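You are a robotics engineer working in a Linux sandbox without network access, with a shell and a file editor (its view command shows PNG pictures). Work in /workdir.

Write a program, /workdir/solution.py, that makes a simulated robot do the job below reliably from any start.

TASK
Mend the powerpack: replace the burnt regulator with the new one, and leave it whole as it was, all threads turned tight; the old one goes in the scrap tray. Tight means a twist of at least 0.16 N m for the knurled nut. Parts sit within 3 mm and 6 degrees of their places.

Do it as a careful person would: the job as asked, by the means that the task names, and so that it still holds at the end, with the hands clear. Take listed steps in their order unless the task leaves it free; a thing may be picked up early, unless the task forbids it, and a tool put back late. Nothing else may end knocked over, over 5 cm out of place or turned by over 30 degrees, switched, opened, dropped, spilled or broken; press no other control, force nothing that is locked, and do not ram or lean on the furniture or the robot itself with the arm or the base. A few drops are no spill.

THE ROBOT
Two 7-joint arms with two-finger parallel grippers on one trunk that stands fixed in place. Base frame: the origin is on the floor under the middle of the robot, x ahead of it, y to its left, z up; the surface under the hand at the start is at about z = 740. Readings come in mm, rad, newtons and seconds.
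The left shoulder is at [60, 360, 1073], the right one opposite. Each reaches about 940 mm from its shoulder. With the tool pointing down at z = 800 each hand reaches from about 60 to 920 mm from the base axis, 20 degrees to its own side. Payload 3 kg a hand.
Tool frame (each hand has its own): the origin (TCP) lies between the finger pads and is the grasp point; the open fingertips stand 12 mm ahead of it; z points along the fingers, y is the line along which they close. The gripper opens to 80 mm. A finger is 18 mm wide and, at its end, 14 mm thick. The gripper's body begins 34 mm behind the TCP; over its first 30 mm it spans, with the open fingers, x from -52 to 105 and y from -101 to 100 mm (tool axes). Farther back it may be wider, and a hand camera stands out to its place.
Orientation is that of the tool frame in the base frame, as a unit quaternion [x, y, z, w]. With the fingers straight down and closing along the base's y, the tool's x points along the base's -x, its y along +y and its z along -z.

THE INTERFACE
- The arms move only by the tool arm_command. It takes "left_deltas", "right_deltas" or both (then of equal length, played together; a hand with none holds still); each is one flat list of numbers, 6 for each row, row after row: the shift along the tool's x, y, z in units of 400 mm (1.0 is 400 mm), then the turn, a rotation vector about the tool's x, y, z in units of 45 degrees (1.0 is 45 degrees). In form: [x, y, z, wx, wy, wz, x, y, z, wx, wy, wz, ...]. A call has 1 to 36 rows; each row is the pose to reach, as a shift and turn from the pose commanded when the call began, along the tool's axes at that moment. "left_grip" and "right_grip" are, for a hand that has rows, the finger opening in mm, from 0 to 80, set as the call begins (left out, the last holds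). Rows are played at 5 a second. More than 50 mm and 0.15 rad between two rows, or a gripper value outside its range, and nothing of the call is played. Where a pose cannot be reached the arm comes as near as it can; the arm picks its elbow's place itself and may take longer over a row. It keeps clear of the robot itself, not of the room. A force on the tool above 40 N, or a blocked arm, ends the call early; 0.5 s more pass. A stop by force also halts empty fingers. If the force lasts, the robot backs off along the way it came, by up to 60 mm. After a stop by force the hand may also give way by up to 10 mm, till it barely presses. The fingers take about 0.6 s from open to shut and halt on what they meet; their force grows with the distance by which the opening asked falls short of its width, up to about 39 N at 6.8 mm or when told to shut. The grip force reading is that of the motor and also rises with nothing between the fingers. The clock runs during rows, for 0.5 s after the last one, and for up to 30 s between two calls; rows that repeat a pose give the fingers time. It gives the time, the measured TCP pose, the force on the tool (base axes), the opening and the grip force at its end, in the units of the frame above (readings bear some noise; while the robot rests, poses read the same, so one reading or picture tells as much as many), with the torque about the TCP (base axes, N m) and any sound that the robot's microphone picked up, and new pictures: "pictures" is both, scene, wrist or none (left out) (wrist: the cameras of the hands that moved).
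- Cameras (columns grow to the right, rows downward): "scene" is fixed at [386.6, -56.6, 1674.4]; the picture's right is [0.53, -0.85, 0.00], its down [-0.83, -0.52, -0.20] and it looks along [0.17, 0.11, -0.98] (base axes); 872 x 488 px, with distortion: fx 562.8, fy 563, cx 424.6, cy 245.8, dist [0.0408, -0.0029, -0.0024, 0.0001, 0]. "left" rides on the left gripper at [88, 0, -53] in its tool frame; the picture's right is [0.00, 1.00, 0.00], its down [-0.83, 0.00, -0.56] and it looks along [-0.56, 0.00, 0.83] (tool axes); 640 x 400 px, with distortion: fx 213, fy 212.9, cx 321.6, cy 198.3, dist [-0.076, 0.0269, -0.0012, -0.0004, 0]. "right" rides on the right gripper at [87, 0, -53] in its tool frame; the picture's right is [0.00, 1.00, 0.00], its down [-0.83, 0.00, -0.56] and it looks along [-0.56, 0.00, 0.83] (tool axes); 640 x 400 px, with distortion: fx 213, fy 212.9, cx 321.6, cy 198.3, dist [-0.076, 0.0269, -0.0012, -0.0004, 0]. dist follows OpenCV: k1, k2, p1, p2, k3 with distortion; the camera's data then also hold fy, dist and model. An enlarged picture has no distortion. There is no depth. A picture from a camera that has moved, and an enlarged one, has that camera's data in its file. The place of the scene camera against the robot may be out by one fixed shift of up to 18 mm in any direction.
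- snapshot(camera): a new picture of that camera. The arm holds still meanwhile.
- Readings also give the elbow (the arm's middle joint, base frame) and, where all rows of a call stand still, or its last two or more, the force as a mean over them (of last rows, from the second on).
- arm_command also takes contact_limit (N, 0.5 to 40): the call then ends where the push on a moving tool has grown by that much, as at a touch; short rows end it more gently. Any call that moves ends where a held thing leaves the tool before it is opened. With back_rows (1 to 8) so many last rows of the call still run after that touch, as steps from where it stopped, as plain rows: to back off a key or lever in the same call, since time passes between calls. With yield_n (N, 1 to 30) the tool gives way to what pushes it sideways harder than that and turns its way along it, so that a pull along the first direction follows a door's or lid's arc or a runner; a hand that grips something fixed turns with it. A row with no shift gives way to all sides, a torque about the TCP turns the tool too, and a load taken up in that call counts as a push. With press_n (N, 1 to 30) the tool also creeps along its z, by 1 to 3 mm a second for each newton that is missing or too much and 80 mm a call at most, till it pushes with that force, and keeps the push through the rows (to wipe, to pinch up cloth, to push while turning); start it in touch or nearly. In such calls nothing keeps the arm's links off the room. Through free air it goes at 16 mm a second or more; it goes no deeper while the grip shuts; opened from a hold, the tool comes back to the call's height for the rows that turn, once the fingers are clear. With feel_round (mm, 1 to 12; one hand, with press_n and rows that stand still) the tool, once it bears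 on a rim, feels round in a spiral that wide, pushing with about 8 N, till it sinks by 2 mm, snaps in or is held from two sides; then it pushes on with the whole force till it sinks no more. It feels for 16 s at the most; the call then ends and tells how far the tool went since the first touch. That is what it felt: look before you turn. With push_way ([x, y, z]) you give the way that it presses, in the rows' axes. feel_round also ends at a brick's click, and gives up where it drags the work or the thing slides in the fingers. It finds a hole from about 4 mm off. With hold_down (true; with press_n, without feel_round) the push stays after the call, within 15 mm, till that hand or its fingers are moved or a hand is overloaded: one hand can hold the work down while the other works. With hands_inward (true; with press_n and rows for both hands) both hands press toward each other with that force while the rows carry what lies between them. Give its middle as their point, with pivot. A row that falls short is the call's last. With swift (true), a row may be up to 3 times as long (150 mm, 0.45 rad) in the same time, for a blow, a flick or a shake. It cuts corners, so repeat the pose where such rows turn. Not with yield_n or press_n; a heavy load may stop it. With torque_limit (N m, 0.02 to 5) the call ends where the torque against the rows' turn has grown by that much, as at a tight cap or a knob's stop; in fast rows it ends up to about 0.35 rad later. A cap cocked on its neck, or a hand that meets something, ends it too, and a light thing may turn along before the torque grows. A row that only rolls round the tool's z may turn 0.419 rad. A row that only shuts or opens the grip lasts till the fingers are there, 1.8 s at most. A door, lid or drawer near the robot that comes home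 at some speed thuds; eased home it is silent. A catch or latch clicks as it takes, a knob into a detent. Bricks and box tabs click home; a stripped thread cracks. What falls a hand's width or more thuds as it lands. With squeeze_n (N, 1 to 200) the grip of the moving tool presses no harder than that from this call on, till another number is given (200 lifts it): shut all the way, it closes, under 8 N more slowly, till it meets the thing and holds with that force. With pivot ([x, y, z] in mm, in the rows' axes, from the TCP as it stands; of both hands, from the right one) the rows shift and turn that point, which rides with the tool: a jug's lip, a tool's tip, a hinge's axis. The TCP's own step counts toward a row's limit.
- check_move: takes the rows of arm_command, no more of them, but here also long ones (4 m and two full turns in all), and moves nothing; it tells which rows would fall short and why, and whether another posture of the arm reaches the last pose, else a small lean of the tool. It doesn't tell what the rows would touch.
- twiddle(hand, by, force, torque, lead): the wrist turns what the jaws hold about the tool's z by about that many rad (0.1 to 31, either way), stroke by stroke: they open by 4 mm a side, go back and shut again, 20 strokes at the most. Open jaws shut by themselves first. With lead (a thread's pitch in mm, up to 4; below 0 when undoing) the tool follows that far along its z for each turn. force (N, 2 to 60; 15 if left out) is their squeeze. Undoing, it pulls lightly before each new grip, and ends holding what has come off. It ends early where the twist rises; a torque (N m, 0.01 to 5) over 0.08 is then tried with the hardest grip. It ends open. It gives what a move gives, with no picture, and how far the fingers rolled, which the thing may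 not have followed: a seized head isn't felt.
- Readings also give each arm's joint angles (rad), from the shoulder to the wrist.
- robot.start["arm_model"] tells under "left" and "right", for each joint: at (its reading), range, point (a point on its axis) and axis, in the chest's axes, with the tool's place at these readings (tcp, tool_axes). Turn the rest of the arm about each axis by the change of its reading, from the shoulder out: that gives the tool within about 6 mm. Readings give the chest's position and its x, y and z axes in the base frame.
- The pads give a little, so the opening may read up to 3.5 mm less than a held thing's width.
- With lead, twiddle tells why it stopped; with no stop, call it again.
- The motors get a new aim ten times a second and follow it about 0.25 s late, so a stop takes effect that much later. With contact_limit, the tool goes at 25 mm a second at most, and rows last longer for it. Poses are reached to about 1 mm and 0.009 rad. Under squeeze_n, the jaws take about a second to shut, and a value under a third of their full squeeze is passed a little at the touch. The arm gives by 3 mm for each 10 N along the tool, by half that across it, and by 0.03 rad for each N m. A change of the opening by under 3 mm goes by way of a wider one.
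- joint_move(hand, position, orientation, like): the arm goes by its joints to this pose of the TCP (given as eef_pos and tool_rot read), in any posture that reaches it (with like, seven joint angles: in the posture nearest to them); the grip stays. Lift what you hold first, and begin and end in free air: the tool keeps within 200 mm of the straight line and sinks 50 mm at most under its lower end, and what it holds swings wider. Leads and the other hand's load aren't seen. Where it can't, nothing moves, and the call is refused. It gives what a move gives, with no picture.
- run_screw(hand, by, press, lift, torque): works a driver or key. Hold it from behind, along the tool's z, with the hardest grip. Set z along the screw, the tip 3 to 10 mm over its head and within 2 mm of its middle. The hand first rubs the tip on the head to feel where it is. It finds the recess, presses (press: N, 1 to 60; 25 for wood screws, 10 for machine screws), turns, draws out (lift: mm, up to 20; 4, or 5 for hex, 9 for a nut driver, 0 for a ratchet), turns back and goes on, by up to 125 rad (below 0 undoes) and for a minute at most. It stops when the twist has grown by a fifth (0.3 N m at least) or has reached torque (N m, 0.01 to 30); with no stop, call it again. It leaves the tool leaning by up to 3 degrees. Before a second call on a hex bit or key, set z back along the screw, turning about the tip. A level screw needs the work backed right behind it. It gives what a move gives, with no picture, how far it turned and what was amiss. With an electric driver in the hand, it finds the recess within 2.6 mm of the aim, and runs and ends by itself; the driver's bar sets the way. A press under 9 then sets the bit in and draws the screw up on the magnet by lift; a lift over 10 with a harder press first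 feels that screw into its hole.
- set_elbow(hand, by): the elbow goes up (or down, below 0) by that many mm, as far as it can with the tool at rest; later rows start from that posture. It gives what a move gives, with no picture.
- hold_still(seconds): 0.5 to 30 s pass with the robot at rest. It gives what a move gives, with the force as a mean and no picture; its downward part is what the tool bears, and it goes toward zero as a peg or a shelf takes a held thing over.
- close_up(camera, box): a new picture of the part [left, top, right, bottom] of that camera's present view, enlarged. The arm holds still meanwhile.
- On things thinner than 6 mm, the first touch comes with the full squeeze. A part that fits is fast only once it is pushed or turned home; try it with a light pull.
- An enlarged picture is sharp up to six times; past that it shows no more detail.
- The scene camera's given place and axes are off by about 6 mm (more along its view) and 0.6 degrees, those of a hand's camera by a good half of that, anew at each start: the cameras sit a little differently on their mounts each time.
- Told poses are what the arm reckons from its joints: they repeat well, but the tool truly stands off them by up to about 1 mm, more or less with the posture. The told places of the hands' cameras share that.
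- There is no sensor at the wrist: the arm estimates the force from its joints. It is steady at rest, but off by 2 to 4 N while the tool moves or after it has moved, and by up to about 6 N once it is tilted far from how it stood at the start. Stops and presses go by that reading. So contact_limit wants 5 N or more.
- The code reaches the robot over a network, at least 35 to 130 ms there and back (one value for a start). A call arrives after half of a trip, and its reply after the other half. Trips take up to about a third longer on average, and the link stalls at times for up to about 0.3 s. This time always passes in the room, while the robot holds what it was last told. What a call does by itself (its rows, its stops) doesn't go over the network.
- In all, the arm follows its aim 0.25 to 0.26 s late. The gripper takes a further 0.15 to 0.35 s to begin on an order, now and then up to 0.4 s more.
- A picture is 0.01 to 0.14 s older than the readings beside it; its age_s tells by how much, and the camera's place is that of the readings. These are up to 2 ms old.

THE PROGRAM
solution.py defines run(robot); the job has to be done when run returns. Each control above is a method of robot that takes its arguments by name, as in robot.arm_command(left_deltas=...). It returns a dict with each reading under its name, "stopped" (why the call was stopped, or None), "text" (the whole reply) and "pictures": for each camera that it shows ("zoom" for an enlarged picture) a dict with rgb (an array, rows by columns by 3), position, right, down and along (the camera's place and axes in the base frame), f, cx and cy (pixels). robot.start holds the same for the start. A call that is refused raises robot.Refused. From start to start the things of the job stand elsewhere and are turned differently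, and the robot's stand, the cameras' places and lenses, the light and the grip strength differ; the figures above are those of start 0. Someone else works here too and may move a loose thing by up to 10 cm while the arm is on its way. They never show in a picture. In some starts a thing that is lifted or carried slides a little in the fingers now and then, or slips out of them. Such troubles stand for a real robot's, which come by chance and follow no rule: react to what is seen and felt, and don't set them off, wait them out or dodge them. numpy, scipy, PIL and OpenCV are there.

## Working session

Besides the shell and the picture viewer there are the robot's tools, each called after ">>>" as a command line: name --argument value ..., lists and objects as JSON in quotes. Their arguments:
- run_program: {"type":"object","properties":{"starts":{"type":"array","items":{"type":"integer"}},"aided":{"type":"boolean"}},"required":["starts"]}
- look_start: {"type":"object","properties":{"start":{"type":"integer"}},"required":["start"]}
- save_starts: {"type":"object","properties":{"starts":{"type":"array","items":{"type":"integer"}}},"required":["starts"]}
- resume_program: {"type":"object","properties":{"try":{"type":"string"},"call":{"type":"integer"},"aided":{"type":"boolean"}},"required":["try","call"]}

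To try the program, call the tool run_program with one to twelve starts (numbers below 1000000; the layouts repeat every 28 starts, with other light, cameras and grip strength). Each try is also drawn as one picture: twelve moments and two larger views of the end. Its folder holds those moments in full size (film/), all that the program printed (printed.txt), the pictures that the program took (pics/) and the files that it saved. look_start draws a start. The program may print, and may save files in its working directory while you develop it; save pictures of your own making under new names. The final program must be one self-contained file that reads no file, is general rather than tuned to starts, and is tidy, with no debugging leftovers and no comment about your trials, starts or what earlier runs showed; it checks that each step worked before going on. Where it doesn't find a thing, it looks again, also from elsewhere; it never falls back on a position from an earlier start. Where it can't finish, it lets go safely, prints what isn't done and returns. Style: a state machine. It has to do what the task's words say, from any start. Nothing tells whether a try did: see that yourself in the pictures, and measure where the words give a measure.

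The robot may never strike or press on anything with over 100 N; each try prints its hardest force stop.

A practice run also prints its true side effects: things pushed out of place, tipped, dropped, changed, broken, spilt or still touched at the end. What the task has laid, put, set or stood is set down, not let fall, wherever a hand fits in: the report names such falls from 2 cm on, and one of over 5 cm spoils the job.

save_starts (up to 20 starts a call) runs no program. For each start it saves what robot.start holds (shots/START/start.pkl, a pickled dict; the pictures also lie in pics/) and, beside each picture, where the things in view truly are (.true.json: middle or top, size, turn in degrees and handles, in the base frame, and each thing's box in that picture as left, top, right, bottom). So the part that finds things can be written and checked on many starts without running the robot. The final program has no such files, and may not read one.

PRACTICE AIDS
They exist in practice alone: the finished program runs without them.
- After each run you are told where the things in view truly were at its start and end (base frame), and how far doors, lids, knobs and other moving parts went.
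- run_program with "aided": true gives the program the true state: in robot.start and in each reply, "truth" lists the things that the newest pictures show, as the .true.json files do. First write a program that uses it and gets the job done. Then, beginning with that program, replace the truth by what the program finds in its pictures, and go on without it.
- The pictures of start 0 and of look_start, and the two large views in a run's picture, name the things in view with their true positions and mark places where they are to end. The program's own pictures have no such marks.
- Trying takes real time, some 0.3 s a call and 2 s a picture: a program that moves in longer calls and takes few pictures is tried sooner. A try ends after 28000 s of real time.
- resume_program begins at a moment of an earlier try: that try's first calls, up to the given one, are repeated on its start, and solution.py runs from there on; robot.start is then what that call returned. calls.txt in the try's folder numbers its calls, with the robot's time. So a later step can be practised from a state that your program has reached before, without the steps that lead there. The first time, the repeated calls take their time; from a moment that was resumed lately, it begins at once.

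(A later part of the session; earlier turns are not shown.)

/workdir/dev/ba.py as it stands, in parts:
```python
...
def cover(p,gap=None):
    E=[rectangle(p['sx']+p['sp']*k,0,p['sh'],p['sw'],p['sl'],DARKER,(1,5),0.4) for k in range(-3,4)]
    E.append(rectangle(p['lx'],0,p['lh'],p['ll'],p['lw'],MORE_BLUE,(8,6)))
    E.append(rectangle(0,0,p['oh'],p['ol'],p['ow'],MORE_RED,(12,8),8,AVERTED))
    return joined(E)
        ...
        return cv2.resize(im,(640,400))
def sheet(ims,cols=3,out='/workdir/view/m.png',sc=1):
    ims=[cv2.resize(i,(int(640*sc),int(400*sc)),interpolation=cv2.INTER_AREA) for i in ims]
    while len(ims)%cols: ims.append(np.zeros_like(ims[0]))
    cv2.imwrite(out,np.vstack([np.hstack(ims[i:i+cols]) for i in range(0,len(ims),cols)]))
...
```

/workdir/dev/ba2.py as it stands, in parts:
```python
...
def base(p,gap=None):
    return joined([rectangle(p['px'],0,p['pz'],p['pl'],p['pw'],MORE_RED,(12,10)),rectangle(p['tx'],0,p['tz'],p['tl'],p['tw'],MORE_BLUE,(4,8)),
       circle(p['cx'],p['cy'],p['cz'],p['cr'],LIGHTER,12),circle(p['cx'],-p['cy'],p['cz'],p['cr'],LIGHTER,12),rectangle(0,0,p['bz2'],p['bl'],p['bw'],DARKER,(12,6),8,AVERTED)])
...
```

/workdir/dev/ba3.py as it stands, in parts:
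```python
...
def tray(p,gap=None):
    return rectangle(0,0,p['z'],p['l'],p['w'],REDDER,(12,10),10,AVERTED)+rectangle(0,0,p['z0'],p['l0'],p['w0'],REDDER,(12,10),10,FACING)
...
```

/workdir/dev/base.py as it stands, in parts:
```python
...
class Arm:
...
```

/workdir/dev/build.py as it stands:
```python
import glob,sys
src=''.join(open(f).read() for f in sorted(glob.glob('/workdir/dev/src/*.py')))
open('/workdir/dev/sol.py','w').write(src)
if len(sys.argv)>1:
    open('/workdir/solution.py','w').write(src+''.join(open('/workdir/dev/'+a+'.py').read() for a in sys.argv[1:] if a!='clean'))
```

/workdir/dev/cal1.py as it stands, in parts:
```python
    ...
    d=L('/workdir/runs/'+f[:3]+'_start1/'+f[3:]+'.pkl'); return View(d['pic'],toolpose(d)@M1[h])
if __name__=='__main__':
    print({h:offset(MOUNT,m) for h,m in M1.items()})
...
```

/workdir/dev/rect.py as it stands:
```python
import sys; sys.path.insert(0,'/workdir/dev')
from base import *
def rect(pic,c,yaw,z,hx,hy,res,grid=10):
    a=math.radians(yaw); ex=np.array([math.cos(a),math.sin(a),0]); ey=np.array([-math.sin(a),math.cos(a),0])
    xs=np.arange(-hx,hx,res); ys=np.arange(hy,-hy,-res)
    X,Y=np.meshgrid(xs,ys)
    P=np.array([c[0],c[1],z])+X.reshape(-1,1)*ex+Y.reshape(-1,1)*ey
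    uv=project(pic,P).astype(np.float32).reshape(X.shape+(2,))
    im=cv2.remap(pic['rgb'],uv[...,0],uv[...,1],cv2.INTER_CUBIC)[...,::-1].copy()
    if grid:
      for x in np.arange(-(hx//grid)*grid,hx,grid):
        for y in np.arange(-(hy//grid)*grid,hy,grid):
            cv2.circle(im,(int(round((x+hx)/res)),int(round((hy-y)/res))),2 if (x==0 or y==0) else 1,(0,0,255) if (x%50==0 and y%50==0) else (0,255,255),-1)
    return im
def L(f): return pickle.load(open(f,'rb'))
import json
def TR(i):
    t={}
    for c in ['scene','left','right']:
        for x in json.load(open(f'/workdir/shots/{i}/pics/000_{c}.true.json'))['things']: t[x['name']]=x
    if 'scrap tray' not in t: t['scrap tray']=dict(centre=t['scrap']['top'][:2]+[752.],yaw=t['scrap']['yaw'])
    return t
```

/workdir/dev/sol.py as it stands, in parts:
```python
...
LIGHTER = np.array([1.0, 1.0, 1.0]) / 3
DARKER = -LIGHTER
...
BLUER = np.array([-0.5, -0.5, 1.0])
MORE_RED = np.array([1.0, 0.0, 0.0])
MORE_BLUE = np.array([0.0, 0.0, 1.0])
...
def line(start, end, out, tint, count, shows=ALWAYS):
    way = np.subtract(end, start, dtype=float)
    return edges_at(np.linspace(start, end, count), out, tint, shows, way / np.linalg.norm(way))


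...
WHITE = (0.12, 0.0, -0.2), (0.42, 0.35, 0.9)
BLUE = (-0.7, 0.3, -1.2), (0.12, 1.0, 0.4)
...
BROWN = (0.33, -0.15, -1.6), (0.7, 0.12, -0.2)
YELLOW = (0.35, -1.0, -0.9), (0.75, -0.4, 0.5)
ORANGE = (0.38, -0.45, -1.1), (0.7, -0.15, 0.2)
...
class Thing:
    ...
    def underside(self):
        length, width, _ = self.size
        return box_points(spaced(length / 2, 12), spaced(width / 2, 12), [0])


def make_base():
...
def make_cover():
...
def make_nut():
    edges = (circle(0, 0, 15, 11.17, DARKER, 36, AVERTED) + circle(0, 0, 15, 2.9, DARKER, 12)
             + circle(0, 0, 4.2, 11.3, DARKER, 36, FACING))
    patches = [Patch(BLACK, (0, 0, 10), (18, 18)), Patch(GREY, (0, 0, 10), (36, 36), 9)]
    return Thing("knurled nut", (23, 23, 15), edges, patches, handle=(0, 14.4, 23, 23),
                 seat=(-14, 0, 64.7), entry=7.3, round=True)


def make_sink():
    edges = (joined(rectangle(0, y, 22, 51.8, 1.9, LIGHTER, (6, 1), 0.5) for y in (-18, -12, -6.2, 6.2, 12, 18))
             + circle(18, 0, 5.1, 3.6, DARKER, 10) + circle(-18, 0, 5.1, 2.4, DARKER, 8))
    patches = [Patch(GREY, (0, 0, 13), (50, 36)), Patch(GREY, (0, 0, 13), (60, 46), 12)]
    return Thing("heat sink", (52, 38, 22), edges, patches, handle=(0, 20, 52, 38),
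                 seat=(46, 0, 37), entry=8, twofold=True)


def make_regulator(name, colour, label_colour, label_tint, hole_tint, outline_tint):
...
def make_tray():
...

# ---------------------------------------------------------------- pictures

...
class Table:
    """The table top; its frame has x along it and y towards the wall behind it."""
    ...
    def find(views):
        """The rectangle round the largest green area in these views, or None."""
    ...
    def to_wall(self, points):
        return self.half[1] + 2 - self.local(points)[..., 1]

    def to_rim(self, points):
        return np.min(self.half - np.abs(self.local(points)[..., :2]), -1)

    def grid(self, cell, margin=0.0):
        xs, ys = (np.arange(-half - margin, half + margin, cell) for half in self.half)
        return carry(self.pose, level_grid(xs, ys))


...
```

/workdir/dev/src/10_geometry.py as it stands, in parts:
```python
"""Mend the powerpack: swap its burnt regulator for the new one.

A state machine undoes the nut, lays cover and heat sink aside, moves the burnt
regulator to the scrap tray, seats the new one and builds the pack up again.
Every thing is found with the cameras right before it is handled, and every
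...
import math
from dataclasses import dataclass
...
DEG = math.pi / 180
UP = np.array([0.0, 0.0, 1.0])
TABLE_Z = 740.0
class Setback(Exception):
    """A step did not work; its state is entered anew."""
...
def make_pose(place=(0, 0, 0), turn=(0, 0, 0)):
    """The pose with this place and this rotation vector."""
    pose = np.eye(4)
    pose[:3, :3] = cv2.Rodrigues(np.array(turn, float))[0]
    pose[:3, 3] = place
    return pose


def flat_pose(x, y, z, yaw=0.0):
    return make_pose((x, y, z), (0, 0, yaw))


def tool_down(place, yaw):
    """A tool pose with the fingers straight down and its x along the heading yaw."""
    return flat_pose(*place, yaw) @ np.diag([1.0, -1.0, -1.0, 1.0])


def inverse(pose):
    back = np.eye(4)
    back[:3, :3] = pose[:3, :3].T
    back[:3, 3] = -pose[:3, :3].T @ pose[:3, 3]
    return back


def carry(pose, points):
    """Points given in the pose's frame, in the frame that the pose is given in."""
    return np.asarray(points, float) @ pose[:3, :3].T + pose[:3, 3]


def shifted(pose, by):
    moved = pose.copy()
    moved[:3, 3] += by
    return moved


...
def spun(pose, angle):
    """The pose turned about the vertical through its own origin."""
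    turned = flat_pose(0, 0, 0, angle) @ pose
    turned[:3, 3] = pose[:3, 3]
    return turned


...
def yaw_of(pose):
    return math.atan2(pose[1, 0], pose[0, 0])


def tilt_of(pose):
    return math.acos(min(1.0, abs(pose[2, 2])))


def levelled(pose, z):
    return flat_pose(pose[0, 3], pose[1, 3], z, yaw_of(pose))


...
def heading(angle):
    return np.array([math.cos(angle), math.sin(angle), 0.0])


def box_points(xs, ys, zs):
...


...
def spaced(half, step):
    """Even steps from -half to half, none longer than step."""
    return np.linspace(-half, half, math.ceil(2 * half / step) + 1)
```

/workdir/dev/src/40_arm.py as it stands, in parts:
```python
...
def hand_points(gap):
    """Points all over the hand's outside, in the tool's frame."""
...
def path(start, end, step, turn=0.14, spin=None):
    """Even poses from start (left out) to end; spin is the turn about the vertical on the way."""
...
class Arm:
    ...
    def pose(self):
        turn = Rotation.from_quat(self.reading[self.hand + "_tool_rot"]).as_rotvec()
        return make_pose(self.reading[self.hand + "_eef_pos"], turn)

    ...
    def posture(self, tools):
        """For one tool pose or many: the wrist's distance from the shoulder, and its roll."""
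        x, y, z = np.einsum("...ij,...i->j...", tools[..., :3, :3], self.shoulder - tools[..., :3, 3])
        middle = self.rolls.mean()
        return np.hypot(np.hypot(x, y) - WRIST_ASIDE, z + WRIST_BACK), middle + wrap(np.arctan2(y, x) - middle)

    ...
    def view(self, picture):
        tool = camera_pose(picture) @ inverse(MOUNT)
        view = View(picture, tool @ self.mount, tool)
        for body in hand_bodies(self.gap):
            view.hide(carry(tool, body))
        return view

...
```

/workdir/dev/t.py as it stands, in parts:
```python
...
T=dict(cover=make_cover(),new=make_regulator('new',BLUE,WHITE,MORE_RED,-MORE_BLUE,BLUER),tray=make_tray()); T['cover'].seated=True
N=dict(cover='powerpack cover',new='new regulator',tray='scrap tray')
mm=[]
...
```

```bash
cd /workdir && cat > dev/src/50_plan.py <<'EOF'


# ---------------------------------------------------------------- planning

RELAY_COST = 12.0       # what it is worth to spare laying a thing down on its way
LONGEST_SHIFT = 42.0    # how far the pack may be moved to make room for the hand


@dataclass
class Grasp:
    arm: Arm
    hold: np.ndarray    # the tool's pose in the thing's frame
    span: float         # how wide the thing is between the fingers
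    cost: float
    square: bool        # true enough for work on the pack

    @property
    def opening(self):
        return min(round(self.span + 9), 80)


@dataclass
class Plan:
    grasp: Grasp = None
    goal: np.ndarray = None
    cost: float = math.inf
    relay: bool = False


def room(points, things):
    """How far the nearest of the points keeps off these things; points lie along the last but one axis."""
    least = np.full(points.shape[:-2], np.inf)
    for thing in things:
        x, y, z = np.moveaxis(carry(inverse(thing.pose), points)[..., None], -2, 0)
        at_x, at_y, length, width, top = np.transpose(thing.blocks)
        gaps = np.maximum(np.maximum(np.abs(x - at_x) - length / 2, np.abs(y - at_y) - width / 2), z - top)
        least = np.minimum(least, gaps.min((-1, -2)))
    return least


def poses_at(places, turns):
    """Each of the turns at each of the places."""
    poses = np.tile(np.array(turns), (len(places), 1, 1, 1))
    poses[..., :3, 3] = places[:, None]
    return poses.reshape(-1, 4, 4)


def carry_all(poses, points):
    return points @ poses[:, :3, :3].transpose(0, 2, 1) + poses[:, None, :3, 3]


class Scene:
    """What is known of the table and its things, and how the arms can get at them."""

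    def __init__(self, arms):
        self.arms, self.table = arms, None
        self.base, self.cover, self.nut = make_base(), make_cover(), make_nut()
        self.sink, self.tray = make_sink(), make_tray()
        self.old = make_regulator("burnt regulator", BROWN, BLACK_OR_BROWN, LIGHTER, DARKER, DARKER)
        self.new = make_regulator("new regulator", BLUE, WHITE, MORE_RED, -MORE_BLUE, BLUER)
        self.things = [self.base, self.old, self.new, self.sink, self.cover, self.nut, self.tray]
        for thing in (self.old, self.sink, self.cover, self.nut):
            thing.seated = True

    def seat_of(self, thing):
        return self.base.pose @ make_pose(thing.seat)

    def anchor(self):
        """The part that shows where the pack stands."""
        return self.cover if self.cover.seated else self.base

    def note(self, thing, pose):
        """Keep where a thing is; the pack takes its seated parts along."""
        if thing is self.anchor():
            self.base.pose = levelled(pose, TABLE_Z)
            for part in self.things:
                if part.seated:
                    part.pose = self.seat_of(part)
        thing.pose = pose

    def others(self, thing):
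        return [other for other in self.things if other is not thing and other.pose is not None]

    def tightness(self, tool, opening, thing):
        """A cost that grows as the hand nears the wall or other things, and is infinite if it would touch."""
        points = carry(tool, hand_points(opening))
        wall = self.table.to_wall(points).min()
        if wall < 4:
            return math.inf
        gap = min(room(points, self.others(thing)), points[:, 2].min() - TABLE_Z)
        return math.inf if gap < 1.5 else (max(18 - wall, 0) / 3) ** 2 + max(6 - gap, 0)

    def effort(self, arm, tool, opening, thing):
        strain = float(arm.strain(tool))
        return strain if strain == math.inf else strain + self.tightness(tool, opening, thing)

    def grasps(self, thing):
        """Ways to hold a thing from above: turned, skewed to its sides or leaning."""
        x, z, length, width = thing.handle
        own = replace(thing, pose=np.eye(4))
        found = []
        for turn, lean in product(range(0, 360, 15), (0, -10, 10, -20, 20, -30, 30)):
            sine, cosine = abs(math.sin(turn * DEG)), abs(math.cos(turn * DEG))
            dip = 9 * math.sin(abs(lean) * DEG) - 12 * (1 - math.cos(lean * DEG))
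            hold = tool_down((x, 0, z + dip), turn * DEG) @ make_pose(turn=(0, lean * DEG, 0))
            if thing.round:
                span, cost, square = width, 0, lean == 0
            else:
                skew = abs((turn + 45) % 90 - 45)
                span, square = length * sine + width * cosine, skew == 0 and abs(lean) <= 10
                cost = skew + 4 * sine + (turn != 0) * length / 50
                if skew > 30 or room(carry(hold, hand_points(round(span + 9))), [own]) < 1.5:
                    continue
            found += [Grasp(arm, hold, span, cost + 0.4 * abs(lean), square) for arm in self.arms]
        return found

    def table_spots(self, thing):
        """Poses on the table for a thing, with costs that keep it handy and out of the way."""
        places = self.table.grid(16).reshape(-1, 3)
        yaws = yaw_of(thing.pose) + np.arange(0, 360, 15) * DEG
        poses = poses_at(places, [flat_pose(0, 0, 0, yaw) for yaw in yaws])
        length, width, height = thing.size
        points = carry_all(poses, box_points(spaced(length / 2, 30), spaced(width / 2, 30), [0]))
        rim = self.table.to_rim(points).min(1)
        costs = np.where(rim > 25, (np.maximum(70 - rim, 0) / 20) ** 2, np.inf)
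        costs += (np.maximum(125 - self.table.to_wall(poses[:, :3, 3]), 0) / 20) ** 2
        costs += np.linalg.norm(poses[:, :2, 3] - thing.pose[:2, 3], axis=1) / 100
        for other in self.others(thing):
            if not other.seated:
                gap = room(points, [replace(other, blocks=[(0, 0, *other.size)])])
                wanted = 85 if (height > 50) != (other.size[2] > 50) else 50
                costs += np.where(gap > 18, (np.maximum(wanted - gap, 0) / 15) ** 2, np.inf)
        return poses[np.isfinite(costs)], costs[np.isfinite(costs)]

    def tray_spots(self, thing):
        """Poses in the tray, level or tipped towards a shoulder so that a hand reaches further."""
        places = carry(self.tray.pose, box_points(spaced(36, 9), spaced(21, 7), [4]))
        poses, costs = [], []
        for arm, lean in [(self.arms[0], 0), *product(self.arms, (8, 16, 24))]:
            axis = np.cross(UP, arm.shoulder - self.tray.pose[:3, 3])
            tipped = make_pose(turn=axis / np.linalg.norm(axis) * lean * DEG)
            some = poses_at(places, [tipped @ spun(self.tray.pose, turn * DEG) for turn in range(0, 360, 15)])
            corners = carry(inverse(self.tray.pose), carry_all(some, thing.corners()))
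            some[:, 2, 3] += 4 - corners[..., 2].min(1)
            spare = np.min((62, 47) - np.abs(corners[..., :2]), (1, 2))
            poses.append(some[spare > 7])
            costs.append(0.15 * lean + (np.maximum(28 - spare[spare > 7], 0) / 10) ** 2)
        return np.vstack(poses), np.concatenate(costs)

    def seat_spots(self, thing):
        turns = range(0, 360, 15) if thing.round else [0]
        return np.array([spun(self.seat_of(thing), turn * DEG) for turn in turns]), np.zeros(len(turns))

    def cheapest(self, thing, grasps, goals, costs):
        """The best pair of a grasp and a goal."""
        best = Plan()
        for grasp in sorted(grasps, key=lambda grasp: grasp.cost):
            if grasp.cost + costs.min(initial=np.inf) >= best.cost:
                break
            tools = goals @ grasp.hold
            totals = grasp.cost + costs + grasp.arm.strain(tools)
            for k in np.argsort(totals)[:400]:
                if totals[k] >= best.cost:
                    break
                total = totals[k] + self.tightness(tools[k], grasp.opening, thing)
                if total < best.cost:
                    best = Plan(grasp, goals[k], total)
        return best

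    def plan(self, thing, spots, suits=lambda grasp: True):
        """How to bring a thing to one of the spots by a grasp that suits, or else to a handier place."""
        grasps = self.grasps(thing)
        starts = [replace(grasp, cost=grasp.cost + 3 * grasp.arm.parked
                          + self.effort(grasp.arm, thing.pose @ grasp.hold, grasp.opening, thing))
                  for grasp in grasps if grasp.square or not thing.seated]
        direct = self.cheapest(thing, filter(suits, starts), *spots)
        if direct.cost < RELAY_COST:
            return direct
        stops, costs = self.table_spots(thing)
        onward = np.full(len(stops), np.inf)
        for grasp in grasps:
            if grasp.square and suits(grasp):
                rest = self.cheapest(thing, [grasp], *spots).cost
                onward = np.minimum(onward, rest + grasp.arm.strain(stops @ grasp.hold))
        relay = replace(self.cheapest(thing, starts, stops, costs + onward + RELAY_COST), relay=True)
        best = min(direct, relay, key=lambda plan: plan.cost)
        if best.grasp is None:
            raise Setback(f"no hand can move the {thing.name} from where it lies")
        return best

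    def strokes(self):
        """The arm for the nut, and the first and last heading of an undoing stroke."""
        place = carry(self.seat_of(self.nut), (0, 0, self.nut.handle[1]))
        least, best = math.inf, None
        for arm in self.arms:
            x, y, _ = arm.shoulder - place
            yaws = math.atan2(y, x) + np.arange(*arm.rolls, 5 * DEG)
            costs = [self.effort(arm, tool_down(place, yaw), NUT_OPENING, self.nut) for yaw in yaws]
            for first, steps in product(range(len(yaws)), range(4, 32)):
                cost = max(costs[first:first + steps + 1]) + 200 / steps + 2 * arm.parked
                if first + steps < len(yaws) and cost < least:
                    least, best = cost, (arm, yaws[first], yaws[first + steps])
        if best is None:
            raise Setback("no hand can turn the nut where the pack stands")
        return best

    def shift_for_room(self, spent):
        """The small shift of the pack that lets a hand in beside the wall, or None if none is needed."""
        grasps = [grasp for grasp in self.grasps(self.old) if grasp.cost < 2]
        loose = [thing for thing in self.others(self.base) if not thing.seated]
        outline = carry(self.base.pose, self.base.underside())

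        def cost(shift):
            tools = [shifted(self.seat_of(self.old), shift) @ grasp.hold for grasp in grasps]
            walls = [self.table.to_wall(carry(tool, hand_points(grasps[0].opening))).min() for tool in tools]
            return min(grasp.arm.strain(tool) + (max(18 - wall, 0) / 3) ** 2
                       for grasp, tool, wall in zip(grasps, tools, walls))

        if cost(np.zeros(3)) < 12:
            return None
        away = yaw_of(self.table.pose) - math.pi / 2
        shifts = [heading(away + turn * DEG) * length
                  for turn in range(-60, 61, 10) for length in np.arange(6, LONGEST_SHIFT + 1, 2)]
        shifts = [shift for shift in shifts
                  if np.linalg.norm(shift + spent) <= LONGEST_SHIFT + 0.1 and room(outline + shift, loose) > 8]
        return min(shifts, key=lambda shift: cost(shift) + 0.2 * np.linalg.norm(shift), default=None)

    def lookouts(self):
        """Tool poses high over the table from which to seek things, each with its arm."""
        found = []
        for arm in sorted(self.arms, key=lambda arm: arm.parked):
            for along in (0, 0.55, -0.55):
                place = carry(self.table.pose, (along * self.table.half[0], -80, 240))
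                x, y, _ = arm.shoulder - place
                place += heading(math.atan2(y, x)) * max(math.hypot(x, y) - 720, 0)
                found.append((arm, tool_down(place, math.atan2(y, x))))
        return found
EOF
python3 - <<'EOF'
p='/workdir/dev/src/10_geometry.py'; s=open(p).read()
s=s.replace("from dataclasses import dataclass","from dataclasses import dataclass, replace")
open(p,'w').write(s)
p='/workdir/dev/src/25_things.py'; s=open(p).read()
s=s.replace("YELLOW = ","SOOTY = (0.25, -0.15, -1.8), (0.7, 0.2, 0.1)\nYELLOW = ")
open(p,'w').write(s)
p='/workdir/dev/src/50_plan.py'; s=open(p).read()
s=s.replace("BLACK_OR_BROWN","SOOTY").replace("LONGEST_SHIFT = 42.0 ","NUT_OPENING = 32        # narrow enough for the fingers to pass the cover's vent\nLONGEST_SHIFT = 42.0 ")
open(p,'w').write(s)
EOF
cat > dev/plan_test.py <<'EOF'
import sys; sys.path.insert(0,'/workdir/dev')
from rect import L,TR
from sol import *
import time
M=L('/workdir/dev/mounts.pkl')
class R: pass
def setup(i):
    r=R(); r.start=s=L(f'/workdir/shots/{i}/start.pkl'); arms=[Arm(r,h) for h in('left','right')]
    for a in arms: a.mount=M[i,a.hand]
    sc=Scene(arms); sc.table=Table.find([a.view(s['pictures'][a.hand]) for a in arms]); t=TR(i)
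    for th,n,z in((sc.cover,'powerpack cover',752),(sc.new,'new regulator',740),(sc.tray,'scrap tray',740)): sc.note(th,flat_pose(*t[n]['centre'][:2],z,t[n]['yaw']*DEG))
    return sc
def use(sc,arm):
    for a in sc.arms: a.parked=a is not arm
def desc(sc,p,th):
    h=p.grasp.hold; a=p.grasp.arm; w=lambda T:sc.table.to_wall(carry(T@h,hand_points(p.grasp.opening))).min()
    return '%s%s%d%s%s:%.0f%s%s'%('~' if p.relay else '',a.hand[0],round(yaw_of(h)/DEG),'p%d'%round(tilt_of(h)/DEG) if tilt_of(h)>.01 else '','t%d'%round(tilt_of(p.goal)/DEG) if tilt_of(p.goal)>.01 else '',p.cost,
      '[w%.0f]'%min(w(th.pose),w(p.goal)) if min(w(th.pose),w(p.goal))<15 else '', '[r%.0f]'%max(a.posture(T@h)[0] for T in(th.pose,p.goal)) if max(a.posture(T@h)[0] for T in(th.pose,p.goal))>690 else '')
def draw(sc,i,extra):
    img=np.full((300,320,3),255,np.uint8); c=sc.table.pose[:2,3]
    f=lambda p:(np.c_[160-(np.array(p)[...,1].ravel()-c[1])/2.4,150-(np.array(p)[...,0].ravel()-c[0])/2.4]*16).astype(np.int32)
    box=lambda T,l,w:carry(T,np.array([[1,1,0],[1,-1,0],[-1,-1,0],[-1,1,0]])*[l/2,w/2,0])
    cv2.polylines(img,[f(box(sc.table.pose,*sc.table.half*2))],True,(0,160,0),1,cv2.LINE_AA,4)
    for th,T,col in extra:
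        cv2.polylines(img,[f(box(T,*th.size[:2]))],True,col,1,cv2.LINE_AA,4); cv2.line(img,tuple(f(T[:3,3])[0]),tuple(f(carry(T,(th.size[0]/2,0,0)))[0]),col,1,cv2.LINE_AA,4)
    cv2.putText(img,str(i),(4,20),0,0.7,(0,0,0),2); return img
def rehearse(sc,i):
    o=str(i); t0=time.time(); ex=[(sc.tray,sc.tray.pose,(0,0,255)),(sc.new,sc.new.pose,(255,0,0))]
    sh=sc.shift_for_room(np.zeros(3))
    if sh is not None:
        a,lo,hi=sc.strokes(); o+=' shift %.0f(%s)'%(np.linalg.norm(sh),a.hand[0]); sc.note(sc.cover,shifted(sc.cover.pose,sh))
    ex.append((sc.base,sc.base.pose,(0,0,0)))
    a,lo,hi=sc.strokes(); use(sc,a); o+=' nut %s %.0f'%(a.hand[0],(hi-lo)/DEG); na=a
    sq=lambda g:g.square
    for th,spots,suits,seat,col in((sc.nut,sc.table_spots,lambda g:g.arm is na and g.square,False,(0,0,0)),(sc.cover,sc.table_spots,sq,False,(0,120,180)),(sc.sink,sc.table_spots,sq,False,(130,130,130)),(sc.old,sc.tray_spots,lambda g:True,False,(0,40,100)),
        (sc.new,sc.seat_spots,sq,True,(255,0,0)),(sc.sink,sc.seat_spots,sq,True,0),(sc.cover,sc.seat_spots,sq,True,0),(sc.nut,sc.seat_spots,lambda g:g.arm is na and g.square,True,0)):
        o+=' | '+th.name.split()[0][:4]
        for _ in range(3):
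            try: p=sc.plan(th,spots(th),suits)
            except Setback as e: o+=' FAIL'; return o,ex
            o+=' '+desc(sc,p,th); use(sc,p.grasp.arm); th.seated=seat and not p.relay; th.pose=levelled(p.goal,p.goal[2,3])
            if not th.seated: ex.append((th,th.pose,col))
            if not p.relay: break
    return o+' %.0fs'%(time.time()-t0),ex
if __name__=='__main__':
    ims=[]
    for i in ([int(a) for a in sys.argv[1:]] or range(28)):
        sc=setup(i); o,ex=rehearse(sc,i); print(o,flush=True); ims.append(draw(sc,i,ex))
    while len(ims)%7: ims.append(ims[0]*0)
    cv2.imwrite('/workdir/view/m.png',np.vstack([np.hstack(ims[k:k+7]) for k in range(0,len(ims),7)]))
EOF
python3 dev/build.py; time python3 dev/plan_test.py
```

```text
0 nut r 85 | knur r-30:13 | cove l0:13 | heat l0:3 | burn l0:0 | new l180:2 | heat l0:0 | cove l0:1 | knur r-15:14 5s
1 nut l 115 | knur l-45:9 | cove l0:3 | heat l0:2 | burn l0:1 | new l0:1 | heat l0:0 | cove l0:1 | knur l-45:7 1s
2 nut r 155 | knur r-15:9 | cove r0:4 | heat r0:3 | burn l0t24:9 | new l180:2 | heat l180:2 | cove r0:3 | knur r-15:7 2s
3 nut r 155 | knur r-30:9 | cove r0:14 | heat r0:2 | burn r0:0 | new r0:0 | heat r0:0 | cove r0:0 | knur r-30:7 2s
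4 shift 24(r) nut l 155 | knur l-120:9 | cove l180:8 | heat l180:5 | burn l180:4 | new ~l0:14 r0:4 | heat r0:1 | cove l180:6 | knur l-120:7 2s
5 nut r 155 | knur r0:9 | cove r0:19 | heat r0:2 | burn l0t24:11 | new r0p10:11 | heat r0:0 | cove r0:0 | knur r-15:7 2s
6 nut l 155 | knur l-105:9 | cove r0:9 | heat r0:3 | burn l180t24:10 | new r0:6[w14] | heat r0:1 | cove r0:1 | knur l-105:10 2s
7 nut l 155 | knur l-90:9 | cove l180:18 | heat l180:5 | burn l180:2 | new ~l90p20:41[w11] l180:2 | heat l180:2 | cove l180:2 | knur l-105:7 2s
8 shift 40(l) nut l 135 | knur l-90:9 | cove l-90:9 | heat l-90:15 | burn l180:11[w9] | new l0:12[w9] | heat l-90:8 | cove l-90:6 | knur l-105:7 2s
9 nut r 155 | knur r30:9 | cove r0:6 | heat r0:4 | burn r0:0 | new r0:1 | heat r0:0 | cove r0:0 | knur r30:7 2s
10 nut l 155 | knur l-135:9 | cove r0p10:25 | heat r0:5 | burn l180t8:8 | new r0:4 | heat r0:1 | cove r0p10:6 | knur l-135:10 2s
11 nut l 155 | knur l-75:9 | cove l0:4 | heat r0:5 | burn l180t24:10 | new ~l-90p10:30 ~l-90:19 ~l-90:19 | heat r0:3 | cove r0:1 | knur l-75:10 3s
12 nut l 155 | knur l-60:9 | cove l0:3 | heat l0:5 | burn l0t8:3 | new l0p10:12 | heat l0:1 | cove l0:1 | knur l-60:7 2s
13 nut l 155 | knur l-120:9 | cove l180:25 | heat l180:4 | burn l180:2 | new l180:2 | heat l180:1 | cove l180:2 | knur l-135:7 2s
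14 nut l 155 | knur l-135:9 | cove l180:15 | heat l180:7 | burn l180:2 | new ~l-90:21 ~l-90:20 ~l-90:20 | heat l180:1 | cove l180:2 | knur l-150:7 3s
15 nut r 155 | knur r0:9 | cove r0:7 | heat r0:2 | burn l0t8:8 | new l0:3 | heat r0:3 | cove r0:1 | knur r0:7 2s
16 shift 26(r) nut r 95 | knur r-30:9 | cove r0:6 | heat r0:4 | burn l0p10:21[r705] | new r180:9 | heat r0:0 | cove r0:1 | knur r-30:7 2s
17 nut l 155 | knur l-45:9 | cove l0:10 | heat l0:5 | burn l0t8:3 | new ~l90:19 l0:1 | heat l0:1 | cove l0:1 | knur l-45:7 3s
18 nut r 100 | knur r-30:9 | cove r-90:18 | heat r0:6[w13] | burn r0:4[w13] | new ~r180:21 r0:3[w13] | heat r0:3[w13] | cove r-90:6 | knur r-30:7 2s
19 nut l 155 | knur l-105:9 | cove l180:9 | heat l180:6 | burn l180t8:4 | new ~r180:23 ~r180:20 ~r180:20 | heat l180:5 | cove l180:2 | knur l-105:7 3s
20 shift 42(l) nut l 155 | knur l-105:9 | cove l-90:18 | heat l-90:10 | burn l180:14[w8] | new l180:25[w8] | heat l-90:8 | cove l-90:7 | knur l-105:7 3s
21 nut r 155 | knur r-15:9 | cove r0:11 | heat r0:2 | burn l0t8:7 | new l0:2 | heat l0:1 | cove r0:4 | knur r0:7 2s
22 nut l 155 | knur l-120:9 | cove l-90:28 | heat l180:5 | burn l180:2 | new r0:4 | heat l180:5 | cove l-90:6 | knur l-120:7 2s
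23 nut l 155 | knur l-60:9 | cove l0:8 | heat l0:4 | burn l0t8:3 | new ~r-90:22 r0:1 | heat l0:4 | cove l0:1 | knur l-60:7 2s
24 nut l 100 | knur l-75:9 | cove l-90:13 | heat l0:11[w10] | burn l0:9[w10] | new l180:9[w10] | heat l0:8[w10] | cove l-90:6 | knur l-75:8 1s
25 nut l 155 | knur l-105:9 | cove l180:25 | heat l180:5 | burn l180:2 | new ~l-90p10:26 l180:2 | heat l180:2 | cove l180:2 | knur l-105:7 3s
26 nut r 155 | knur r-75:9 | cove r0:12 | heat r0:4 | burn ~r0:38 l0p10t24:20[r696] | new r0p10:9 | heat r0:1 | cove r0:1 | knur r-75:7 3sTraceback (most recent call last):
  File "/workdir/dev/plan_test.py", line 48, in <module>
    sc=setup(i); o,ex=rehearse(sc,i); print(o,flush=True); ims.append(draw(sc,i,ex))
                      ~~~~~~~~^^^^^^
  File "/workdir/dev/plan_test.py", line 33, in rehearse
    a,lo,hi=sc.strokes(); use(sc,a); o+=' nut %s %.0f'%(a.hand[0],(hi-lo)/DEG); na=a
            ~~~~~~~~~~^^
  File "/workdir/dev/sol.py", line 968, in strokes
    raise Setback("no hand can turn the nut where the pack stands")
sol.Setback: no hand can turn the nut where the pack stands

real	1m4.754s
user	1m3.935s
sys	0m0.944s
```

```bash
cd /workdir && cat > dev/t.py <<'EOF'
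import sys; sys.path.insert(0,'/workdir/dev')
from plan_test import *
for i in range(28):
    sc=setup(i); o=str(i)
    for n,th,z in(('nut',sc.nut,14.4),('reg',sc.old,18),('new',sc.new,18),('tray',sc.tray,22)):
        p=carry(th.pose,(0,0,z)); o+=' | %s wall %.0f'%(n,sc.table.to_wall(p))+' reach '+' '.join('%.0f'%a.posture(tool_down(p,0))[0] for a in sc.arms)
    print(o)
EOF
python3 dev/t.py
```

```text
0 | nut wall 102 reach 704 687 | reg wall 128 reach 670 632 | new wall 344 reach 446 497 | tray wall 285 reach 547 676
1 | nut wall 110 reach 627 588 | reg wall 151 reach 585 539 | new wall 333 reach 405 430 | tray wall 317 reach 436 564
2 | nut wall 228 reach 675 666 | reg wall 234 reach 659 612 | new wall 344 reach 542 508 | tray wall 229 reach 752 853
3 | nut wall 144 reach 943 427 | reg wall 135 reach 929 385 | new wall 209 reach 811 237 | tray wall 305 reach 805 394
4 | nut wall 119 reach 671 623 | reg wall 79 reach 706 601 | new wall 180 reach 602 458 | tray wall 281 reach 542 654
5 | nut wall 187 reach 710 661 | reg wall 202 reach 686 606 | new wall 220 reach 661 499 | tray wall 227 reach 752 853
6 | nut wall 307 reach 593 627 | reg wall 282 reach 609 584 | new wall 114 reach 766 554 | tray wall 226 reach 752 852
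7 | nut wall 208 reach 530 561 | reg wall 195 reach 539 511 | new wall 68 reach 669 572 | tray wall 228 reach 626 829
8 | nut wall 76 reach 652 541 | reg wall 71 reach 657 493 | new wall 267 reach 468 430 | tray wall 239 reach 511 575
9 | nut wall 180 reach 848 362 | reg wall 220 reach 796 318 | new wall 318 reach 691 277 | tray wall 229 reach 956 609
10 | nut wall 207 reach 635 599 | reg wall 156 reach 682 589 | new wall 147 reach 686 475 | tray wall 231 reach 709 842
11 | nut wall 306 reach 593 613 | reg wall 297 reach 593 562 | new wall 238 reach 702 751 | tray wall 231 reach 752 852
12 | nut wall 195 reach 659 661 | reg wall 201 reach 643 607 | new wall 299 reach 547 562 | tray wall 228 reach 710 842
13 | nut wall 144 reach 634 549 | reg wall 105 reach 672 525 | new wall 318 reach 467 481 | tray wall 205 reach 641 745
14 | nut wall 163 reach 624 594 | reg wall 115 reach 668 578 | new wall 292 reach 490 457 | tray wall 225 reach 667 833
15 | nut wall 131 reach 706 624 | reg wall 147 reach 685 570 | new wall 257 reach 586 570 | tray wall 227 reach 710 842
16 | nut wall 79 reach 761 660 | reg wall 92 reach 742 606 | new wall 269 reach 597 652 | tray wall 228 reach 710 842
17 | nut wall 232 reach 628 668 | reg wall 270 reach 583 619 | new wall 196 reach 637 522 | tray wall 227 reach 710 842
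18 | nut wall 110 reach 717 554 | reg wall 115 reach 714 505 | new wall 244 reach 589 461 | tray wall 260 reach 618 692
19 | nut wall 206 reach 649 660 | reg wall 174 reach 671 625 | new wall 81 reach 750 560 | tray wall 228 reach 710 842
20 | nut wall 112 reach 628 615 | reg wall 76 reach 658 584 | new wall 102 reach 628 445 | tray wall 262 reach 489 581
21 | nut wall 171 reach 685 665 | reg wall 170 reach 676 613 | new wall 279 reach 558 475 | tray wall 234 reach 710 842
22 | nut wall 209 reach 622 554 | reg wall 173 reach 655 526 | new wall 71 reach 759 498 | tray wall 215 reach 677 751
23 | nut wall 273 reach 586 647 | reg wall 290 reach 559 592 | new wall 74 reach 760 595 | tray wall 229 reach 710 842
24 | nut wall 104 reach 675 581 | reg wall 112 reach 665 529 | new wall 310 reach 509 639 | tray wall 150 reach 685 745
25 | nut wall 152 reach 600 639 | reg wall 119 reach 623 602 | new wall 204 reach 530 392 | tray wall 225 reach 626 829
26 | nut wall 249 reach 697 662 | reg wall 196 reach 746 659 | new wall 237 reach 692 479 | tray wall 224 reach 796 865
27 | nut wall 93 reach 765 709 | reg wall 110 reach 739 654 | new wall 317 reach 536 575 | tray wall 233 reach 710 842
```

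```bash
cd /workdir && ls dev dev/src && wc -l dev/src/* && cat dev/build.py && cat dev/src/10_geometry.py dev/src/20_edges.py
```

```text
dev:
ba.py
ba1.pkl
ba2.py
ba3.py
base.py
build.py
cal1.py
col.py
colstat.py
kin_test.py
m1.py
m2.py
mont.py
mounts.pkl
plan_all.py
plan_test.py
rect.py
sol.py
src
t.py
tab.py

dev/src:
10_geometry.py
20_edges.py
25_things.py
30_view.py
35_find.py
40_arm.py
50_plan.py
  122 dev/src/10_geometry.py
   67 dev/src/20_edges.py
  121 dev/src/25_things.py
  177 dev/src/30_view.py
   94 dev/src/35_find.py
  182 dev/src/40_arm.py
  238 dev/src/50_plan.py
 1001 total
import glob,sys
src=''.join(open(f).read() for f in sorted(glob.glob('/workdir/dev/src/*.py')))
open('/workdir/dev/sol.py','w').write(src)
if len(sys.argv)>1:
    open('/workdir/solution.py','w').write(src+''.join(open('/workdir/dev/'+a+'.py').read() for a in sys.argv[1:] if a!='clean'))
"""Mend the powerpack: swap its burnt regulator for the new one.

A state machine undoes the nut, lays cover and heat sink aside, moves the burnt
regulator to the scrap tray, seats the new one and builds the pack up again.
Every thing is found with the cameras right before it is handled, and every
step is checked before the next one begins.

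Lengths are in mm, angles in rad, and a pose is a 4 x 4 matrix.
"""
import math
from dataclasses import dataclass, replace
from functools import cached_property, lru_cache
from itertools import product

import cv2
import numpy as np
from scipy.spatial.transform import Rotation

DEG = math.pi / 180
UP = np.array([0.0, 0.0, 1.0])
TABLE_Z = 740.0


class Setback(Exception):
    """A step did not work; its state is entered anew."""


# ---------------------------------------------------------------- geometry

def make_pose(place=(0, 0, 0), turn=(0, 0, 0)):
    """The pose with this place and this rotation vector."""
    pose = np.eye(4)
    pose[:3, :3] = cv2.Rodrigues(np.array(turn, float))[0]
    pose[:3, 3] = place
    return pose


def flat_pose(x, y, z, yaw=0.0):
    return make_pose((x, y, z), (0, 0, yaw))


def tool_down(place, yaw):
    """A tool pose with the fingers straight down and its x along the heading yaw."""
    return flat_pose(*place, yaw) @ np.diag([1.0, -1.0, -1.0, 1.0])


def inverse(pose):
    back = np.eye(4)
    back[:3, :3] = pose[:3, :3].T
    back[:3, 3] = -pose[:3, :3].T @ pose[:3, 3]
    return back


def carry(pose, points):
    """Points given in the pose's frame, in the frame that the pose is given in."""
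    return np.asarray(points, float) @ pose[:3, :3].T + pose[:3, 3]


def shifted(pose, by):
    moved = pose.copy()
    moved[:3, 3] += by
    return moved


def at_height(pose, z):
    return shifted(pose, UP * (z - pose[2, 3]))


def spun(pose, angle):
    """The pose turned about the vertical through its own origin."""
    turned = flat_pose(0, 0, 0, angle) @ pose
    turned[:3, 3] = pose[:3, 3]
    return turned


def turn_of(pose):
    return Rotation.from_matrix(pose[:3, :3]).as_rotvec()


def offset(start, end):
    """Shift and rotation vector from one pose to another, in the first one's axes."""
    step = inverse(start) @ end
    return np.r_[step[:3, 3], turn_of(step)]


def yaw_of(pose):
    return math.atan2(pose[1, 0], pose[0, 0])


def tilt_of(pose):
    return math.acos(min(1.0, abs(pose[2, 2])))


def levelled(pose, z):
    return flat_pose(pose[0, 3], pose[1, 3], z, yaw_of(pose))


def wrap(angle):
    return (angle + math.pi) % (2 * math.pi) - math.pi


def apart(one, other):
    """The level distance between two poses."""
    return float(np.linalg.norm(one[:2, 3] - other[:2, 3]))


def heading(angle):
    return np.array([math.cos(angle), math.sin(angle), 0.0])


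def box_points(xs, ys, zs):
    return np.stack(np.meshgrid(xs, ys, zs, indexing="ij"), -1).reshape(-1, 3).astype(float)


def level_grid(xs, ys):
    """Points at height zero, in rows along x and columns along y."""
    return box_points(xs, ys, [0]).reshape(len(xs), len(ys), 3)


def spaced(half, step):
    """Even steps from -half to half, none longer than step."""
    return np.linspace(-half, half, math.ceil(2 * half / step) + 1)


# ---------------------------------------------------------------- edge models

# Weights on red, green and blue that tell the inside of an edge from its outside.
LIGHTER = np.array([1.0, 1.0, 1.0]) / 3
DARKER = -LIGHTER
REDDER = np.array([1.0, -1.0, 0.0])
GREENER = np.array([-0.5, 1.0, -0.5])
BLUER = np.array([-0.5, -0.5, 1.0])
MORE_RED = np.array([1.0, 0.0, 0.0])
MORE_BLUE = np.array([0.0, 0.0, 1.0])

# When an edge shows: always, or as the wall below or above it faces the camera or not.
ALWAYS, FACING, AVERTED = 0, 1, -1


@dataclass
class Edges:
    """Points on a thing's edges, each with its direction, outward side and contrast."""
    at: np.ndarray
    along: np.ndarray
    out: np.ndarray
    tint: np.ndarray
    shows: np.ndarray

    def __add__(self, other):
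        return Edges(*(np.concatenate(pair) for pair in zip(vars(self).values(),
                                                            vars(other).values())))

    def moved(self, pose):
        turn = pose[:3, :3].T
        return Edges(carry(pose, self.at), self.along @ turn, self.out @ turn, self.tint, self.shows)


def edges_at(at, out, tint, shows=ALWAYS, along=None):
    at = np.array(at, float)
    out = np.broadcast_to(np.array(out, float), at.shape)
    along = np.cross(UP, out) if along is None else np.broadcast_to(along, at.shape)
    return Edges(at, along, out, np.broadcast_to(tint, at.shape), np.full(len(at), shows))


def line(start, end, out, tint, count, shows=ALWAYS):
    way = np.subtract(end, start, dtype=float)
    return edges_at(np.linspace(start, end, count), out, tint, shows, way / np.linalg.norm(way))


def circle(x, y, z, radius, tint, count, shows=ALWAYS):
    out = np.array([heading(2 * math.pi * (k + 0.5) / count) for k in range(count)])
    return edges_at(out * radius + (x, y, z), out, tint, shows)


def rectangle(x, y, z, length, width, tint, counts, corner=1.0, shows=ALWAYS):
    """The four sides of a level rectangle, short of its corners."""
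    a, b = length / 2, width / 2
    sides = []
    for side in (-1, 1):
        for along in np.linspace(corner - a, a - corner, counts[0] + 2)[1:-1]:
            sides.append(((x + along, y + side * b, z), (0, side, 0)))
        for across in np.linspace(corner - b, b - corner, counts[1] + 2)[1:-1]:
            sides.append(((x + side * a, y + across, z), (side, 0, 0)))
    return edges_at([at for at, _ in sides], [out for _, out in sides], tint, shows)


def joined(edges):
    edges = list(edges)
    return sum(edges[1:], edges[0])
```

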